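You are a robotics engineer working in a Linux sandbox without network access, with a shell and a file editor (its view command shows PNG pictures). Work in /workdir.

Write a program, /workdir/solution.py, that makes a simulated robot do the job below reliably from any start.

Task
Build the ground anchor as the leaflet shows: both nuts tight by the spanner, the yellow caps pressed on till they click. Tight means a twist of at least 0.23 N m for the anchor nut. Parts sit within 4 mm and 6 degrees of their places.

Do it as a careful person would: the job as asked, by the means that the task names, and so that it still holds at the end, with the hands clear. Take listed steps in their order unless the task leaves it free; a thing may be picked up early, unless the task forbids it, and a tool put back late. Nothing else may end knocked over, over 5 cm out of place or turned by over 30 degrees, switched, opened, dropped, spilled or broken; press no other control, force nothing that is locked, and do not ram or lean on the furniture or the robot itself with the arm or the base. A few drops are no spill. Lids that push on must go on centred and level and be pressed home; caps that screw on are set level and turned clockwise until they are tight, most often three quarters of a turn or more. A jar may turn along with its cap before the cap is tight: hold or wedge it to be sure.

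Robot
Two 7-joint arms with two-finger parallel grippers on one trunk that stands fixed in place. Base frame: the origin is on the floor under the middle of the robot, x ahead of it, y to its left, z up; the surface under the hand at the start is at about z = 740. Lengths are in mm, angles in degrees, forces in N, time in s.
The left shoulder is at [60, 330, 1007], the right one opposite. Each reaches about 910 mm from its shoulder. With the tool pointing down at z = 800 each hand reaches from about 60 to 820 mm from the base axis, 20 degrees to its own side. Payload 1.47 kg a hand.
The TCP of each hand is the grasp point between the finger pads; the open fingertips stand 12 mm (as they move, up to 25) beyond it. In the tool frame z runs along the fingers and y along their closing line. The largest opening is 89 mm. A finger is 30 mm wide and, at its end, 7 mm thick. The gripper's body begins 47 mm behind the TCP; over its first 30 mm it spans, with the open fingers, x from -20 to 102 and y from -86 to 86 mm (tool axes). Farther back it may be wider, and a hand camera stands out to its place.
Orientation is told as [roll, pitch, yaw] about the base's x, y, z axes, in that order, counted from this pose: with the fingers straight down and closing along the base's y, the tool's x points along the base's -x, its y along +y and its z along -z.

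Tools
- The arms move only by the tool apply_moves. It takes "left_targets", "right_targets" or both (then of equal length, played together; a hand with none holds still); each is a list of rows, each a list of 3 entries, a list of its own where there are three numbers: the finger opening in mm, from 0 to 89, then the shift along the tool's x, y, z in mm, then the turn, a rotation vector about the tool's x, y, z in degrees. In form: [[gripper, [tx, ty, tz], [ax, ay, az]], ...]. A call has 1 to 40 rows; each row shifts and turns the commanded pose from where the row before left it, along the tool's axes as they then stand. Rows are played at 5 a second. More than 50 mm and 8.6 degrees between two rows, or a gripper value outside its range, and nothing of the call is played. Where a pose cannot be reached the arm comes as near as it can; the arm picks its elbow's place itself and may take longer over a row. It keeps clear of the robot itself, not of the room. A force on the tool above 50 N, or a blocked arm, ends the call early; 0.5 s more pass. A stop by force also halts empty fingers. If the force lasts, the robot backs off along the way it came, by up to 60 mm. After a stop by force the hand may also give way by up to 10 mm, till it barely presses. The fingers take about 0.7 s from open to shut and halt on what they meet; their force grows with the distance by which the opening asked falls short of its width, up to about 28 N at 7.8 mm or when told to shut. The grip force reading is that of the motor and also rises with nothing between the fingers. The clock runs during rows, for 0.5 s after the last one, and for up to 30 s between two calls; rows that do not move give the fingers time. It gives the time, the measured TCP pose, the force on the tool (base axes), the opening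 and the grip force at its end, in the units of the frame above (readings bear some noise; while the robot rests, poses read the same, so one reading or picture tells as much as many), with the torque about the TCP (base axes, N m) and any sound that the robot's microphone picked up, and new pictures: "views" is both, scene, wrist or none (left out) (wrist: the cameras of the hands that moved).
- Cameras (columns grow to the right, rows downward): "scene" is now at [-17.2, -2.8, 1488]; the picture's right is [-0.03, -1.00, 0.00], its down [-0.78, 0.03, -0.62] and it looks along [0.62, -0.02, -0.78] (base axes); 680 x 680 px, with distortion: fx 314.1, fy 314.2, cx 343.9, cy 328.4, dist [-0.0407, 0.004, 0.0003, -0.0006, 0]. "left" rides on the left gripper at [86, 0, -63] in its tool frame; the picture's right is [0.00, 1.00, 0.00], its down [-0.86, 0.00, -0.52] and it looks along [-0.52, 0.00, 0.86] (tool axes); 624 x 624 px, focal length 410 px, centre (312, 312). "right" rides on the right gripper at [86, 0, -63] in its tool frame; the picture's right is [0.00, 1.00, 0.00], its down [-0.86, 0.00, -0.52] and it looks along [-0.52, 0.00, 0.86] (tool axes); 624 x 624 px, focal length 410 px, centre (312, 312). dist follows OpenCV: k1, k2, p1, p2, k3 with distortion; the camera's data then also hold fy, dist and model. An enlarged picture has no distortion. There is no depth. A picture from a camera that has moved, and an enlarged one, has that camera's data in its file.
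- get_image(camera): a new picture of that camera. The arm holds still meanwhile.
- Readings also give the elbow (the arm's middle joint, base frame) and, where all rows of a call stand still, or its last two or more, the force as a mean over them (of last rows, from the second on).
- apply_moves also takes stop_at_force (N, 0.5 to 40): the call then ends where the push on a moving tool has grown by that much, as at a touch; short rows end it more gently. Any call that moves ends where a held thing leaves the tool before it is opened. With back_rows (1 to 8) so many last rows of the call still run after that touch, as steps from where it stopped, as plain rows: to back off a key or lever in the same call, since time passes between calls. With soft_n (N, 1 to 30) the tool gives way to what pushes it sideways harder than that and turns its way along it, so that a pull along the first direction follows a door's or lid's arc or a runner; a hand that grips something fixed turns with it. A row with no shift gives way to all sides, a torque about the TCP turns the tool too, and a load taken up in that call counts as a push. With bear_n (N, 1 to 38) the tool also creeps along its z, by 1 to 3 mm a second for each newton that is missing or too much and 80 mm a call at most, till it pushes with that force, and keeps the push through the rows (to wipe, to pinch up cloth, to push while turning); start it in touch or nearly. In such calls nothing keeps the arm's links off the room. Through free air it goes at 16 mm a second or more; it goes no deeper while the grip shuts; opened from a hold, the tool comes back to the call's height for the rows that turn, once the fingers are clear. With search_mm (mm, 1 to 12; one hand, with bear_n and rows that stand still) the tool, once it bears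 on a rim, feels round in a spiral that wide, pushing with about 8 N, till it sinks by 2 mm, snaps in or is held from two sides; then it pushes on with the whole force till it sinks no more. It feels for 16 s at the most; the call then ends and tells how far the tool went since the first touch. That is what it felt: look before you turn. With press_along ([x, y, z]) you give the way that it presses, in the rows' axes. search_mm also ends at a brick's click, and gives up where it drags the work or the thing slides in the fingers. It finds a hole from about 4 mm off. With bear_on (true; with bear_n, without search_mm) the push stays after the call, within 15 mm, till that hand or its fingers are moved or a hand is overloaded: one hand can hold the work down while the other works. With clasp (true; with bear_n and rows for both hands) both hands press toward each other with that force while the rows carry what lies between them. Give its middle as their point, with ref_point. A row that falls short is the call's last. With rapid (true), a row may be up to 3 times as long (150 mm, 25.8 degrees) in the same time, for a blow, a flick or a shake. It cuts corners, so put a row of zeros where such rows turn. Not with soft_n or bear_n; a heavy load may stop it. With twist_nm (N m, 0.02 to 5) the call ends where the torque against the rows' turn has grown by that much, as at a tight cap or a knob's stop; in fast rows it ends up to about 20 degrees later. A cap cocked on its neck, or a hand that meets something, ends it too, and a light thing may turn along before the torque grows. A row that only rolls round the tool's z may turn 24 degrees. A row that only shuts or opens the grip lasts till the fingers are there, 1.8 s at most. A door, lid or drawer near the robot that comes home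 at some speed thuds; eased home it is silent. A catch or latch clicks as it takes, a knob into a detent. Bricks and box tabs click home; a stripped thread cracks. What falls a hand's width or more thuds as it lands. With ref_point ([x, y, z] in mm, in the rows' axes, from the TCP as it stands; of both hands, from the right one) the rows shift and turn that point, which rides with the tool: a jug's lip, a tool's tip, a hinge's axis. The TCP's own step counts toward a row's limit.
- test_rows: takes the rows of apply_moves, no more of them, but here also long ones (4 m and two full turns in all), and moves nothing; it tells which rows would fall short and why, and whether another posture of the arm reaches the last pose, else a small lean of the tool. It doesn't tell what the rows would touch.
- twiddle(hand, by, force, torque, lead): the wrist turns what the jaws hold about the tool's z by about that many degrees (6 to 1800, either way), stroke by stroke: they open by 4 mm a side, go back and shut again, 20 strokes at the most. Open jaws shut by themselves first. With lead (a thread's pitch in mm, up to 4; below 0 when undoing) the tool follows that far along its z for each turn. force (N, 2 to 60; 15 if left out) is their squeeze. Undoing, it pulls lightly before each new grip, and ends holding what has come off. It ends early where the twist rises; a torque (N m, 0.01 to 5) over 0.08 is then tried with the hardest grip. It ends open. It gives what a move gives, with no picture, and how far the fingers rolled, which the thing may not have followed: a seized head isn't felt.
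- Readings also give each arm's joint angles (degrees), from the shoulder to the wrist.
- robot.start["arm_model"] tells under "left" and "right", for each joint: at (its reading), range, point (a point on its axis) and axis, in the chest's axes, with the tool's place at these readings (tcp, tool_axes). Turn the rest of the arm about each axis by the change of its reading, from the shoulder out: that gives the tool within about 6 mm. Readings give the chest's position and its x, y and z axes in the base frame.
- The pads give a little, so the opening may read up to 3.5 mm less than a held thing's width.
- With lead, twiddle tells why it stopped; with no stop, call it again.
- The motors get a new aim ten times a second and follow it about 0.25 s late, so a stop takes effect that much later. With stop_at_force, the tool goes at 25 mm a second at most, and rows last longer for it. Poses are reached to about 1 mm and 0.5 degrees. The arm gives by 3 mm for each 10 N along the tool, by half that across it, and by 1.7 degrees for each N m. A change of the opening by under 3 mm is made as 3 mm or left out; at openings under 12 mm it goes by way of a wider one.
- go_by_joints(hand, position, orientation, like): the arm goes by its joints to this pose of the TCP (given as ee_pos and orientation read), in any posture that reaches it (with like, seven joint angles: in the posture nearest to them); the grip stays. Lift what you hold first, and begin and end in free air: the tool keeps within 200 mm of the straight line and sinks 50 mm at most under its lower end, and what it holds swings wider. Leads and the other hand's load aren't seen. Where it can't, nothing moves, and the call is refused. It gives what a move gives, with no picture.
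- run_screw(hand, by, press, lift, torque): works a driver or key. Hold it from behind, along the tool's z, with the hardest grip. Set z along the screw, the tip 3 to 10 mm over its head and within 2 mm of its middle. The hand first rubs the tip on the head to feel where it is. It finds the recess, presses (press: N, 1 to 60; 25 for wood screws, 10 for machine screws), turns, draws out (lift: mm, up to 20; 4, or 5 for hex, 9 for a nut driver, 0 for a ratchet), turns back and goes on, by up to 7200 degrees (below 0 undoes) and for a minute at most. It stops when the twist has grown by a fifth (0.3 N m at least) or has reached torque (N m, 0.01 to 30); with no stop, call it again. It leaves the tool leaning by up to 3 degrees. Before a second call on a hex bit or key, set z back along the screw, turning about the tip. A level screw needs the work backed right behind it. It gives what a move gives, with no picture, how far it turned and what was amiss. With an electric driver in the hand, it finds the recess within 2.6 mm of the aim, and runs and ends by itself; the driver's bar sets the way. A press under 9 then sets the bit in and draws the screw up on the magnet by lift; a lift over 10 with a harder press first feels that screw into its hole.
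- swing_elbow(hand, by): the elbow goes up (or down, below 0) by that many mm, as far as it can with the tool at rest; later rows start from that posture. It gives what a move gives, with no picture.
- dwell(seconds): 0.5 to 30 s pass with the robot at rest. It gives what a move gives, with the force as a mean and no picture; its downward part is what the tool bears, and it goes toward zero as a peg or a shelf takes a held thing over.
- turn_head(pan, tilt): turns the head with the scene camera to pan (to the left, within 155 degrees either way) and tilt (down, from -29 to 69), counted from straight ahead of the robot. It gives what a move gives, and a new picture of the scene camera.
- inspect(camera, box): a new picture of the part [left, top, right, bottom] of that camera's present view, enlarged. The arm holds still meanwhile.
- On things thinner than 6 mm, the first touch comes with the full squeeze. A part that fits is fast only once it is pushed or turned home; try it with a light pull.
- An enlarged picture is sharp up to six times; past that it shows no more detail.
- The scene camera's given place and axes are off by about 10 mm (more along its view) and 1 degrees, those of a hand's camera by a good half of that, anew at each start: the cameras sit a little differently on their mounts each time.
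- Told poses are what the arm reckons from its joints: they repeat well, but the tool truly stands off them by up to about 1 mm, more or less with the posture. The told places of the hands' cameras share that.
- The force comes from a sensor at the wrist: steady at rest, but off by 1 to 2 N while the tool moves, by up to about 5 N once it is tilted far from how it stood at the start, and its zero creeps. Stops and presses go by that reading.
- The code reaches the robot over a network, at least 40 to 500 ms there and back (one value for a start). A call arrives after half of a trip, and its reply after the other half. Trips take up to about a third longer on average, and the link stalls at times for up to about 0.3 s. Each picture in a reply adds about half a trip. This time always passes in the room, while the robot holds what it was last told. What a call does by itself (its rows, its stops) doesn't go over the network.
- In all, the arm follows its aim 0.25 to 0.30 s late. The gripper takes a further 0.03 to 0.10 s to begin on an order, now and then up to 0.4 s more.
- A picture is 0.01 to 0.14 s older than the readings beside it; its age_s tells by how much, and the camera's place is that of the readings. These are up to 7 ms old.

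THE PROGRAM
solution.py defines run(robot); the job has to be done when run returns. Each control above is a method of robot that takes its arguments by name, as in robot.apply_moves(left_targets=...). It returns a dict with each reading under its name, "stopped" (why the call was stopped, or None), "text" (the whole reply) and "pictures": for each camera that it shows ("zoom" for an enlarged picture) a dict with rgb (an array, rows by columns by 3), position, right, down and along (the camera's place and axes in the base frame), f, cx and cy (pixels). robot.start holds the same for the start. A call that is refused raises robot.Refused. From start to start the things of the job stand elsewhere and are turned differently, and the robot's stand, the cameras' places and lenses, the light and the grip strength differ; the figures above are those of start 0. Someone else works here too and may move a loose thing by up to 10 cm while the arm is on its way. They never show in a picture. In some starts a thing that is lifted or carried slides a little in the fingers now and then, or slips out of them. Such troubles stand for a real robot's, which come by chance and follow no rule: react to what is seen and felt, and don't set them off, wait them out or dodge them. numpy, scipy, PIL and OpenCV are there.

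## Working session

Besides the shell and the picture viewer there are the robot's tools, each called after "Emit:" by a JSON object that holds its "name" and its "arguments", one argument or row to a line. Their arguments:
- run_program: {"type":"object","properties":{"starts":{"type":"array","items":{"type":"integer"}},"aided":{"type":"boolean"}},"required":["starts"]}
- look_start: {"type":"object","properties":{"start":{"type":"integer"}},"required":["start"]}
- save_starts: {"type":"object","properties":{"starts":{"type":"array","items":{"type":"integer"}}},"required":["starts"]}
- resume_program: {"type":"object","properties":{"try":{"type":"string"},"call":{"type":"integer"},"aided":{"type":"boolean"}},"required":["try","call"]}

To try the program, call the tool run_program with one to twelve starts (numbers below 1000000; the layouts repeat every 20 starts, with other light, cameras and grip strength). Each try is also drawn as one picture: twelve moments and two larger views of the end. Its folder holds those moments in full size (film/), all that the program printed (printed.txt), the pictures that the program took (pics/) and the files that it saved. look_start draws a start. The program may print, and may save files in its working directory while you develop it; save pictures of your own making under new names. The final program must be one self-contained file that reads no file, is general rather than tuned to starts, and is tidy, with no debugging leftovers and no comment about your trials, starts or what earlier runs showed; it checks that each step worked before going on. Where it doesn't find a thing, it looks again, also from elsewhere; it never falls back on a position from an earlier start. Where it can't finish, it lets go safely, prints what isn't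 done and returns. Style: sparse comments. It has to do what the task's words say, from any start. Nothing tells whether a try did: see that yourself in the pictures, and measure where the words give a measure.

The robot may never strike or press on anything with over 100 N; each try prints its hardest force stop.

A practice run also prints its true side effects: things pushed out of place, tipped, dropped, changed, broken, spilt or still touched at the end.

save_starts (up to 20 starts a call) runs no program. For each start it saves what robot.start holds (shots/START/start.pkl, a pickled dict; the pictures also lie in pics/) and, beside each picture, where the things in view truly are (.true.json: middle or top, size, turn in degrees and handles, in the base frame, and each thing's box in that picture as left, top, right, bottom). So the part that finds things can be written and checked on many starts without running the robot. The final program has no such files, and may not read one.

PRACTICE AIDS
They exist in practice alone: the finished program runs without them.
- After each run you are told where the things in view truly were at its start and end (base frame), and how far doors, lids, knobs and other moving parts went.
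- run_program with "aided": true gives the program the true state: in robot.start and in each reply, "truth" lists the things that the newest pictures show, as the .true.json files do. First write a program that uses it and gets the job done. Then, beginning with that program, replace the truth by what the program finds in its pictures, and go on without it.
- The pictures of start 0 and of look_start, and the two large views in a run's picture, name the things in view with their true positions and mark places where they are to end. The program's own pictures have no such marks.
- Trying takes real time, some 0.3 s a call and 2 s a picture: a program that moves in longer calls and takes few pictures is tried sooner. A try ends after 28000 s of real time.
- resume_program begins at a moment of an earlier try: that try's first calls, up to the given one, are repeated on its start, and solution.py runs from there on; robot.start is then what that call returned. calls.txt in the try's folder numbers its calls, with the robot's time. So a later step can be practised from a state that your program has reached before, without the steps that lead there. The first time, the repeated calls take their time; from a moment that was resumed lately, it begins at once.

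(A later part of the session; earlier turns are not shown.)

```bash
cd /workdir; for s in 25 26; do tail -3 runs/026_start$s/printed.txt | cut -c1-200; tail -2 runs/026_start$s/log.txt | cut -c1-200; tail -2 runs/026_start$s/calls.txt | cut -c1-200; done; free -m; echo; grep -n -A14 'HUNT v72' runs/026_start21/log.txt | cut -c1-260; grep -A12 'HUNT v82' runs/026_start21/log.txt | cut -c1-260
```

```text
! HUNT v102 [-107, -26, -27] 125 0.63 [-228, 72, 14] t135 ; 0.61 [-116, -19, -18] t87 ; 0.58 [-234, -134, -30] t126
! HUNT v106 [-228, 72, 14] 28 0.62 [-259, 72, -14] t69
! HUNT v110 [-116, -19, -18] 28 0.61 [-116, -19, -17] t89
  #344 t947.4 l apply p[231.0 -106.6 984.5] o[0.0 22.1 50.9] F[-0.1 0.5 -0.2] T[-0.04 -0.02 0.03] w88.8/0.1 E[251 386 1228] J[-31 44 105 125 -29 57 -42]
  #345 t951.3 l go_by p[231.2 -106.2 984.8] o[0.1 22.1 51.2] F[0.1 0.3 -0.3] T[-0.02 0.02 0.0] w88.8/0.0 E[70 315 1304] J[63 -7 -3 125 25 56 -82]
345 951.3 s go_by_joints
346 951.4 s inspect
! HUNT v95 [-58, 202, -13] 28 0.83 [-53, 237, -39] t179
! MAKESHIFT spanner [-68.61 307.91 -42.56 | 0.1 -0.9 y-78.3] w 13.5 tool [-53.34 246.20 -11.96 | -30.3 -5.1 y-78.0] pitch 70 call 293
! HUNT v100 [-90, 168, -13] 28 0.47 [-93, 202, -25] t118 ; 0.38 [-96, 221, 33] t66
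  #319 t1026.2 l apply p[406.0 -66.1 956.7] o[-0.1 -0.1 16.5] F[0.4 -0.9 0.0] T[0.13 0.07 -0.01] w88.7/0.1 E[153 267 1283] J[20 13 32 105 -8 64 -109]
  #321 t1029.7 l apply p[461.9 -43.7 1008.1] o[-0.2 22.2 76.3] F[0.1 -0.8 0.5] T[0.15 0.01 -0.04] w88.7/0.0 E[141 291 1291] J[11 8 26 106 20 60 -76]
321 1029.7 s apply_moves
322 1029.9 s inspect
               total        used        free      shared  buff/cache   available
Mem:            3984         388        3425          13         413        3596
Swap:              0           0           0

215:! HUNT v72 [-60, 202, -13] 28 0.84 [-61, 202, -38] t1
216-  #222 t721.4 l apply p[401.6 220.1 800.7] o[-0.1 0.1 90.0] F[0.3 0.5 -0.2] T[-0.07 0.05 0.0] w24.1/0.1 E[98 316 1302] J[9 -2 9 152 1 31 -73]
217-    v76 spanner [400.13 149.14 757.47 | -0.1 0.1 y-89.5] sup 0.59 col True tool [-70.91 1.53 -43.32 | 0.2 0.1 y-179.5]
218-    v76 spanner [400.13 149.28 757.26 | 0.4 0.1 y-90.0] sup 0.97 col True tool [-70.77 1.53 -43.53 | 0.2 -0.5 y180.0]
219-  #224 t722.6 l apply p[402.4 219.0 788.9] o[0.0 -0.4 90.0] F[0.0 0.2 -0.3] T[-0.04 0.01 0.0] w24.1/0.1 E[110 314 1300] J[9 0 10 151 -1 29 -71]
220-  #225 t724.5 l apply p[402.6 219.4 776.5] o[0.0 -0.4 90.0] F[0.1 -0.3 -0.2] T[0.03 0.05 0.0] w24.1/0.1 E[123 312 1297] J[8 2 9 152 -2 26 -71] stopped in row 5 (left hand): touch
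221-  #226 t726.1 l apply p[402.5 219.4 776.6] o[0.0 -0.4 90.0] F[-0.3 0.1 0.1] T[-0.1 0.05 -0.04] w14.5/27.2 E[122 312 1297] J[8 2 9 152 -2 26 -71]
222-  #227 t727.1 l apply p[402.4 219.8 790.2] o[0.0 -0.4 90.0] F[-0.4 0.3 -2.1] T[-0.03 -0.05 0.0] w14.5/27.4 E[109 314 1300] J[8 0 9 152 -1 29 -71]
223-  #228 t728.8 l apply p[404.8 201.9 880.6] o[0.2 -0.5 102.0] F[0.2 -0.1 -0.3] T[0.01 0.04 -0.01] w3.5/0.0 E[46 321 1304] J[9 -12 12 145 3 48 -60] stopped in row 6 (left hand): the held thing left the tool
224-the left nut tightened: a move was cut short
225-  #229 t730.2 l apply p[404.7 201.6 911.2] o[0.2 -0.4 101.8] F[-0.3 0.3 -0.6] T[-0.04 -0.04 -0.01] w3.5/0.1 E[30 325 1303] J[9 -16 11 142 3 53 -60]
226-STEP 6.2 the left nut tightened call 229 t 730.2 real 989 cpu 50
227-  #230 t733.7 l apply p[460.6 -11.9 934.7] o[0.1 -0.1 90.3] F[-0.2 0.6 -0.4] T[-0.08 -0.02 0.0] w88.7/0.1 E[162 272 1281] J[20 13 22 107 -6 61 -45]
228-  #232 t740.4 l apply p[393.2 266.3 960.0] o[0.0 -0.2 -80.2] F[0.1 0.1 -0.3] T[-0.01 0.01 0.0] w88.7/0.1 E[-21 311 1293] J[-5 -26 14 142 7 63 104]
229-  #234 t745.0 l apply p[461.2 181.2 959.9] o[-0.1 -0.2 159.8] F[-0.5 0.4 -0.2] T[-0.07 -0.06 0.01] w88.7/0.0 E[73 320 1304] J[13 -7 8 126 1 61 -1]
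! HUNT v82 [-61, 202, -38] 28 0.84 [-60, 201, -38] t1
  #248 t793.4 l apply p[402.4 218.7 800.1] o[0.0 0.1 89.9] F[-0.3 0.2 -0.5] T[-0.04 -0.04 0.01] w23.5/0.0 E[100 315 1302] J[6 -2 12 151 1 31 -73]
    v86 spanner [400.14 148.27 757.34 | -0.1 -0.2 y-90.0] sup 0.69 col True tool [-70.41 2.16 -42.81 | -0.2 0.1 y-180.0]
    v86 spanner [400.05 148.88 756.14 | 0.9 -0.3 y-90.3] sup 0.88 col True tool [-69.80 2.24 -44.00 | -0.3 -0.9 y179.8]
  #250 t794.7 l apply p[401.8 218.8 787.6] o[-0.4 -1.0 89.4] F[-0.2 0.2 -0.2] T[-0.03 -0.02 0.0] w23.5/0.1 E[111 313 1300] J[6 0 12 152 -2 28 -70]
  #251 t796.5 l apply p[402.3 217.9 776.7] o[-0.3 -1.0 89.9] F[-0.2 0.2 0.0] T[-0.01 -0.01 0.0] w23.5/0.2 E[122 312 1298] J[6 2 12 152 -4 26 -69] stopped in row 5 (left hand): touch
  #252 t797.9 l apply p[402.2 218.1 806.8] o[-0.4 -1.0 89.9] F[-0.3 0.2 -0.3] T[-0.03 -0.03 0.0] w23.5/0.0 E[93 315 1302] J[6 -3 12 151 -1 32 -71]
  #253 t804.7 l apply p[388.7 282.9 960.4] o[0.0 -0.1 -77.7] F[-0.1 0.3 -0.4] T[-0.04 0.0 0.0] w88.7/0.0 E[-30 254 1281] J[-27 -31 31 143 17 66 95]
  #254 t805.7 l go_by p[388.7 282.9 960.2] o[0.0 -0.1 -77.7] F[-0.1 0.3 -0.4] T[-0.04 0.0 0.0] w88.7/0.0 E[-29 273 1285] J[-20 -30 25 143 14 65 98]
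  #256 t810.3 l apply p[460.4 201.0 960.6] o[0.0 0.0 162.2] F[-0.7 0.1 -0.8] T[-0.01 -0.09 -0.01] w88.7/0.1 E[62 314 1304] J[-1 -9 18 128 3 61 -3]
  #258 t814.9 l apply p[353.4 179.9 959.5] o[0.0 0.1 42.4] F[0.0 0.2 -0.5] T[-0.02 0.01 0.0] w88.7/0.1 E[-24 357 1291] J[21 -27 5 144 3 63 -113]
  #260 t818.1 l apply p[398.0 228.8 1013.1] o[0.1 21.8 102.4] F[-0.2 0.1 -0.7] T[-0.05 -0.03 0.0] w88.7/0.1 E[-43 346 1286] J[8 -31 -3 141 22 64 -81]
! HUNT v87 [-60, 201, -27] 125 0.84 [-60, 201, -38] t1 ; 0.62 [-187, 66, 15] t90 ; 0.56 [45, 98, 52] t130
```

```bash
cd /workdir; grep -A9 'HUNT v78' runs/026_start24/log.txt | cut -c1-230; echo; grep -A9 'HUNT v116' runs/026_start28/log.txt | cut -c1-230;  echo; grep -A9 'HUNT v38' runs/026_start36/log.txt | cut -c1-230; echo; grep -A22 'HUNT v373' runs/026_start29/log.txt | cut -c1-230
```

```text
! HUNT v78 [40, -118, -40] 28 0.84 [40, -118, -41] t2 ; 0.64 [18, -92, 4] t83 ; 0.60 [40, -92, 4] t83
  #217 t488.8 r apply p[449.8 -48.2 798.4] o[-0.1 -0.1 -94.8] F[-0.6 -0.7 -0.4] T[0.1 -0.08 -0.01] w35.9/0.1 E[193 -281 1269] J[12 19 25 125 -13 38 -40]
    v82 washer [449.51 -48.23 752.84 | 0.3 0.1 y55.0] sup 0.38 col True tool [0.05 -0.17 -45.56 | 0.0 0.3 y149.8]
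    v82 washer [452.45 -41.31 752.34 | -0.1 0.1 y55.0] sup 0.06 col True tool [-7.10 2.17 -46.05 | 0.1 -0.1 y149.8]
  #219 t495.0 r apply p[456.1 -115.3 953.0] o[-0.1 0.1 96.0] F[-0.8 -0.3 -0.2] T[0.04 -0.1 -0.01] w88.4/0.1 E[92 -308 1302] J[9 -3 19 122 1 60 112]
  #221 t499.6 r apply p[463.7 -8.3 952.8] o[-0.1 -0.1 -144.0] F[-0.4 -0.5 -0.6] T[0.07 -0.05 0.0] w88.4/0.0 E[152 -283 1286] J[14 11 27 108 -5 63 6]
  #223 t504.2 r apply p[388.3 -20.3 953.7] o[0.0 -0.1 -24.2] F[-0.6 -0.3 -0.4] T[0.04 -0.08 -0.01] w88.4/0.2 E[83 -297 1302] J[11 -3 32 122 2 60 -114]
  #224 t505.6 r go_by p[388.5 -20.2 954.0] o[0.0 -0.1 -24.2] F[-0.4 -0.2 0.1] T[0.03 -0.05 -0.01] w88.4/0.0 E[86 -301 1302] J[28 -3 15 122 1 60 -113]
  #226 t508.9 r apply p[449.3 -48.8 1007.9] o[-0.3 22.0 -84.2] F[-0.7 0.0 -0.7] T[0.04 -0.08 -0.04] w88.4/0.2 E[80 -316 1304] J[20 -6 7 120 25 60 -80]
! HUNT v83 [40, -118, -27] 125 0.86 [40, -118, -41] t178 ; 0.65 [29, -63, 15] t91 ; 0.63 [41, -63, 10] t90

! HUNT v116 [0, 182, -13] 28 0.85 [0, 183, -38] t1
  #374 t1076.4 l apply p[410.0 205.9 800.8] o[-0.1 0.1 -89.6] F[-0.8 -0.1 -0.1] T[-0.01 -0.12 0.01] w23.2/0.1 E[108 312 1300] J[-14 0 34 149 0 31 110]
    v120 spanner [411.73 276.09 757.90 | 0.5 -0.4 y91.0] sup 0.71 col True tool [-70.16 2.31 -42.93 | 0.5 0.5 y-179.4]
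    v120 spanner [411.45 276.13 759.48 | 0.6 -0.7 y90.4] sup 0.84 col True tool [-70.21 2.03 -41.35 | 0.8 0.5 y180.0]
  #376 t1078.1 l apply p[410.0 205.2 789.6] o[0.8 0.6 -89.6] F[-0.8 -0.2 0.3] T[0.0 -0.12 0.02] w23.2/0.0 E[118 315 1298] J[-14 2 33 150 -4 28 113]
  #377 t1079.8 l apply p[410.3 206.1 784.5] o[0.9 0.6 -89.6] F[-1.7 0.5 2.3] T[0.1 -0.18 0.04] w23.2/0.1 E[124 316 1297] J[-14 3 33 150 -6 27 114] stopped in row 4 (left hand): touch
  #378 t1081.5 l apply p[409.7 206.4 814.5] o[0.8 0.6 -89.6] F[-0.8 -0.5 0.6] T[0.05 -0.12 0.01] w23.2/0.0 E[92 308 1302] J[-13 -3 33 149 2 33 109]
  #379 t1084.1 l apply p[390.6 280.8 972.5] o[0.0 -0.2 -79.9] F[-0.5 0.0 0.2] T[-0.03 -0.08 0.02] w88.8/0.0 E[-30 287 1287] J[-15 -29 20 141 11 66 99]
  #381 t1089.3 l apply p[458.8 183.3 973.2] o[0.1 -0.1 160.5] F[-0.9 -0.1 0.4] T[0.0 -0.13 0.02] w88.8/0.0 E[64 316 1304] J[5 -9 15 125 3 64 -2]
  #383 t1094.5 l apply p[355.5 147.2 972.9] o[0.0 0.0 40.2] F[-0.8 -0.6 0.1] T[0.06 -0.12 0.02] w88.8/0.1 E[-7 357 1296] J[26 -24 6 139 2 65 -110]

! HUNT v38 [-15, 134, -35] 28 0.85 [-15, 134, -35] t1 ; 0.54 [-30, 131, -7] t96 ; 0.52 [-7, 154, -9] t63
  #100 t217.2 l apply p[495.3 103.9 807.5] o[0.1 0.0 91.5] F[-0.2 0.8 -0.6] T[-0.13 -0.03 -0.01] w54.7/0.0 E[186 273 1270] J[22 18 5 123 -2 39 -59]
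    v42 clamp [505.07 104.40 765.04 | -0.0 0.1 y1.4] sup 0.78 col False tool [0.20 -9.91 -42.42 | -0.1 0.1 y-90.1]
  #102 t223.8 l apply p[495.4 165.7 958.8] o[0.1 -0.2 -87.6] F[0.0 0.7 -0.2] T[-0.11 0.0 -0.02] w88.7/0.0 E[107 312 1300] J[23 0 -2 119 0 61 113]
  #104 t228.3 l apply p[549.6 73.1 958.9] o[-0.1 -0.2 152.7] F[-0.3 1.1 -0.4] T[-0.15 -0.04 -0.02] w88.7/0.1 E[182 276 1273] J[20 16 8 97 -3 66 2]
  #106 t232.9 l apply p[441.8 73.5 958.9] o[-0.3 -0.1 32.8] F[-0.2 0.7 -0.2] T[-0.12 -0.01 -0.03] w88.7/0.0 E[96 303 1301] J[16 -2 18 120 0 61 -114]
  #108 t236.1 l apply p[492.9 111.8 1011.4] o[0.2 22.1 92.8] F[-0.1 0.9 -0.3] T[-0.16 -0.01 -0.02] w88.7/0.1 E[86 317 1303] J[8 -5 10 119 25 61 -81]
! HUNT v43 [-15, 134, -27] 125 0.81 [-15, 134, -36] t2 ; 0.56 [-30, 137, -3] t85
  #110 t250.3 l apply p[497.4 130.6 892.3] o[0.1 0.2 -87.6] F[-0.3 0.9 -0.1] T[-0.14 -0.06 -0.02] w88.7/0.0 E[143 299 1291] J[14 7 11 121 -2 52 118]
  #112 t254.8 l apply p[517.8 89.3 892.2] o[0.1 -0.1 152.5] F[0.1 1.0 0.1] T[-0.16 0.0 -0.02] w88.7/0.0 E[178 295 1278] J[7 15 22 113 -6 54 5]

! HUNT v373 [-54, -234, -33] 28 0.87 [-54, -235, -33] t178
! MAKESHIFT cap [-53.67 -234.60 -40.16 | -0.6 -1.5 y-45.1] w 26.0 tool [-60.69 -247.03 -11.85 | 32.7 -17.7 y64.4] pitch 70 call 1296
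  #1297 t3779.4 r apply p[384.6 -179.0 1019.2] o[0.2 21.8 -90.2] F[-1.0 0.9 1.2] T[-0.22 -0.19 -0.03] w88.8/0.0 E[-40 -303 1286] J[-7 -30 16 138 31 71 -93]
  #1299 t3787.3 r apply p[332.6 -260.3 833.5] o[-1.9 -37.3 65.2] F[-1.1 1.1 1.4] T[-0.29 -0.14 -0.1] w35.6/0.1 E[-35 -245 1276] J[-30 -34 29 174 76 51 52]
  #1300 t3791.4 r apply p[351.9 -226.5 781.2] o[-1.9 -37.2 65.3] F[-1.1 1.2 1.4] T[-0.3 -0.14 -0.1] w35.6/0.1 E[64 -301 1303] J[-23 -10 33 167 97 34 35]
  #1301 t3793.1 r apply p[351.9 -226.3 781.3] o[-1.9 -37.3 64.8] F[-0.9 1.1 1.8] T[-0.26 -0.16 -0.11] w25.6/28.0 E[63 -300 1303] J[-23 -10 33 167 98 34 35]
  #1302 t3794.8 r apply p[351.3 -226.0 801.5] o[-2.0 -37.2 64.8] F[-1.3 1.3 1.3] T[-0.32 -0.17 -0.13] w25.6/28.0 E[27 -287 1300] J[-21 -18 32 169 92 37 44]
  #1303 t3797.9 r apply p[351.8 -226.5 891.6] o[-2.0 -37.2 65.2] F[-1.0 1.2 1.2] T[-0.3 -0.14 -0.1] w25.6/27.7 E[-85 -252 1255] J[-21 -43 25 170 68 54 70]
  #1304 t3804.8 r apply p[326.6 -168.8 913.7] o[-0.4 70.1 -90.4] F[-1.0 1.3 1.3] T[-0.26 -0.19 -0.1] w25.6/27.9 E[38 -338 1304] J[-2 -14 -10 161 68 78 -147]
  #1305 t3806.6 r apply p[325.7 -169.0 802.8] o[0.9 69.8 -89.1] F[-1.4 1.1 1.5] T[-0.29 -0.21 -0.16] w25.6/28.2 E[177 -341 1281] J[-1 13 -9 156 77 74 -170]
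  #1306 t3809.6 r apply p[326.6 -169.7 774.9] o[0.7 69.9 -89.2] F[-1.2 1.4 1.3] T[-0.28 -0.2 -0.12] w25.6/27.8 E[210 -346 1263] J[-4 20 -5 154 79 73 -174] stopped in row 12 (right hand): touch
  #1307 t3811.3 r apply p[326.7 -169.6 775.0] o[0.8 69.9 -89.2] F[-1.1 1.2 1.6] T[-0.29 -0.19 -0.11] w39.6/0.0 E[210 -346 1263] J[-4 20 -5 154 79 73 -174]
  #1308 t3812.8 r apply p[326.9 -197.8 784.7] o[0.9 69.8 -89.2] F[-1.5 0.9 1.4] T[-0.25 -0.21 -0.17] w39.6/0.1 E[200 -356 1268] J[-7 18 -8 154 73 75 -173]
  #1309 t3819.8 r apply p[326.1 -167.9 869.3] o[0.4 0.0 94.9] F[-1.0 0.9 1.3] T[-0.14 -0.18 0.02] w88.8/0.1 E[-71 -212 1246] J[-27 -41 58 154 41 59 84]
  #1311 t3824.5 r apply p[346.0 -133.7 869.2] o[-0.1 0.0 -145.3] F[-1.0 0.9 1.5] T[-0.15 -0.18 0.02] w88.8/0.1 E[0 -285 1295] J[-8 -20 43 150 19 47 -15]
  #1313 t3829.3 r apply p[306.8 -133.8 869.8] o[-0.1 0.0 -25.1] F[-1.1 1.0 1.3] T[-0.17 -0.2 0.02] w88.8/0.0 E[-12 -336 1296] J[19 -23 20 156 11 47 -125]
  #1315 t3832.7 r apply p[329.9 -159.0 913.5] o[-0.1 22.0 -85.3] F[-1.0 1.1 1.5] T[-0.26 -0.2 -0.03] w88.8/0.1 E[-48 -340 1284] J[10 -31 10 157 34 53 -96]
! HUNT v378 [-86, -166, -37] 28 0.84 [-83, -144, -32] t178
! MAKESHIFT cap [-82.50 -144.57 -39.97 | -1.7 -1.0 y128.6] w 26.0 tool [-73.00 -153.66 -11.65 | 25.7 26.4 y132.4] pitch 70 call 1316
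  #1317 t3844.9 r apply p[384.9 -180.0 1019.2] o[0.1 22.0 -90.0] F[-1.0 1.6 1.2] T[-0.33 -0.2 -0.04] w88.8/0.1 E[-36 -330 1289] J[4 -29 7 138 27 69 -90]
  #1319 t3850.9 r apply p[366.9 -159.7 833.2] o[2.6 -36.7 131.4] F[-0.9 0.9 1.8] T[-0.21 -0.32 0.03] w35.6/0.0 E[144 -323 1292] J[-7 6 18 136 32 64 39]
  #1320 t3855.0 r apply p[339.0 -132.4 782.0] o[2.6 -36.7 131.5] F[-1.1 0.8 1.7] T[-0.19 -0.32 0.02] w35.6/0.1 E[168 -317 1284] J[-3 12 21 142 36 52 37]
  #1321 t3856.7 r apply p[339.9 -132.5 782.0] o[2.6 -36.7 131.5] F[-1.0 1.1 1.9] T[-0.19 -0.3 0.03] w25.2/27.5 E[168 -317 1284] J[-3 12 21 141 36 52 37]
```

```bash
cd /workdir; ls; ls dev runs; wc -l dev/p*.py; cat dev/build.sh dev/mk.sh; free -m
```

```text
dev
dev_bak1
dev_bak2
pics
runs
shots
solution.py
start0
dev:
base.py
build.sh
dropper.py
dv.py
ed.py
h1.py
hook.py
hs.py
last.sh
mk.sh
mont.py
off.py
p1_geometry.py
p2_vision.py
p3_arm.py
p4_job.py
p5_steps.py
sup.py
t1.py
t2.py

runs:
002_start2
003_start2
004_start2
005_start2
006_start2
007_start2
008_start2
009_start2
010_start2
011_start2
012_start2
013_start2
014_start3
015_start10
015_start3
016_start10
017_start10
018_start20
018_start21
018_start24
018_start25
018_start26
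018_start27
018_start28
018_start29
018_start31
018_start32
018_start33
018_start35
019_start20
020_start20
021_start20
022_start21
023_start20
023_start21
023_start22
023_start28
023_start30
023_start33
023_start34
023_start35
023_start36
023_start37
023_start38
023_start39
024_start21
024_start22
024_start28
024_start33
024_start34
024_start35
024_start36
024_start37
025_start20
025_start21
025_start22
025_start24
025_start25
025_start26
025_start28
025_start29
025_start32
025_start35
025_start36
025_start39
026_start20
026_start21
026_start22
026_start24
026_start25
026_start26
026_start28
026_start29
026_start32
026_start35
026_start36
026_start39
  165 dev/p1_geometry.py
  466 dev/p2_vision.py
  163 dev/p3_arm.py
  460 dev/p4_job.py
  311 dev/p5_steps.py
 1565 total
#!/bin/bash
# build.sh [extra files...]  -> solution.py
cd /workdir; cat dev/p1_geometry.py dev/p2_vision.py dev/p3_arm.py dev/p4_job.py dev/p5_steps.py "$@" > solution.py; python3 -c "import ast;ast.parse(open('/workdir/solution.py').read())"
#!/bin/bash
# mk.sh [statefile|-] [test.py] -> solution.py with hook, STATE and test
cd /workdir
if [ -n "$1" ] && [ "$1" != "-" ]; then echo "STATE = $(cat $1)" > /tmp/state.py; grep -o "'call': [0-9]*" $1; else echo "" > /tmp/state.py; fi
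dev/build.sh dev/hook.py /tmp/state.py $2
               total        used        free      shared  buff/cache   available
Mem:            3984         389        3484          13         353        3594
Swap:              0           0           0
```

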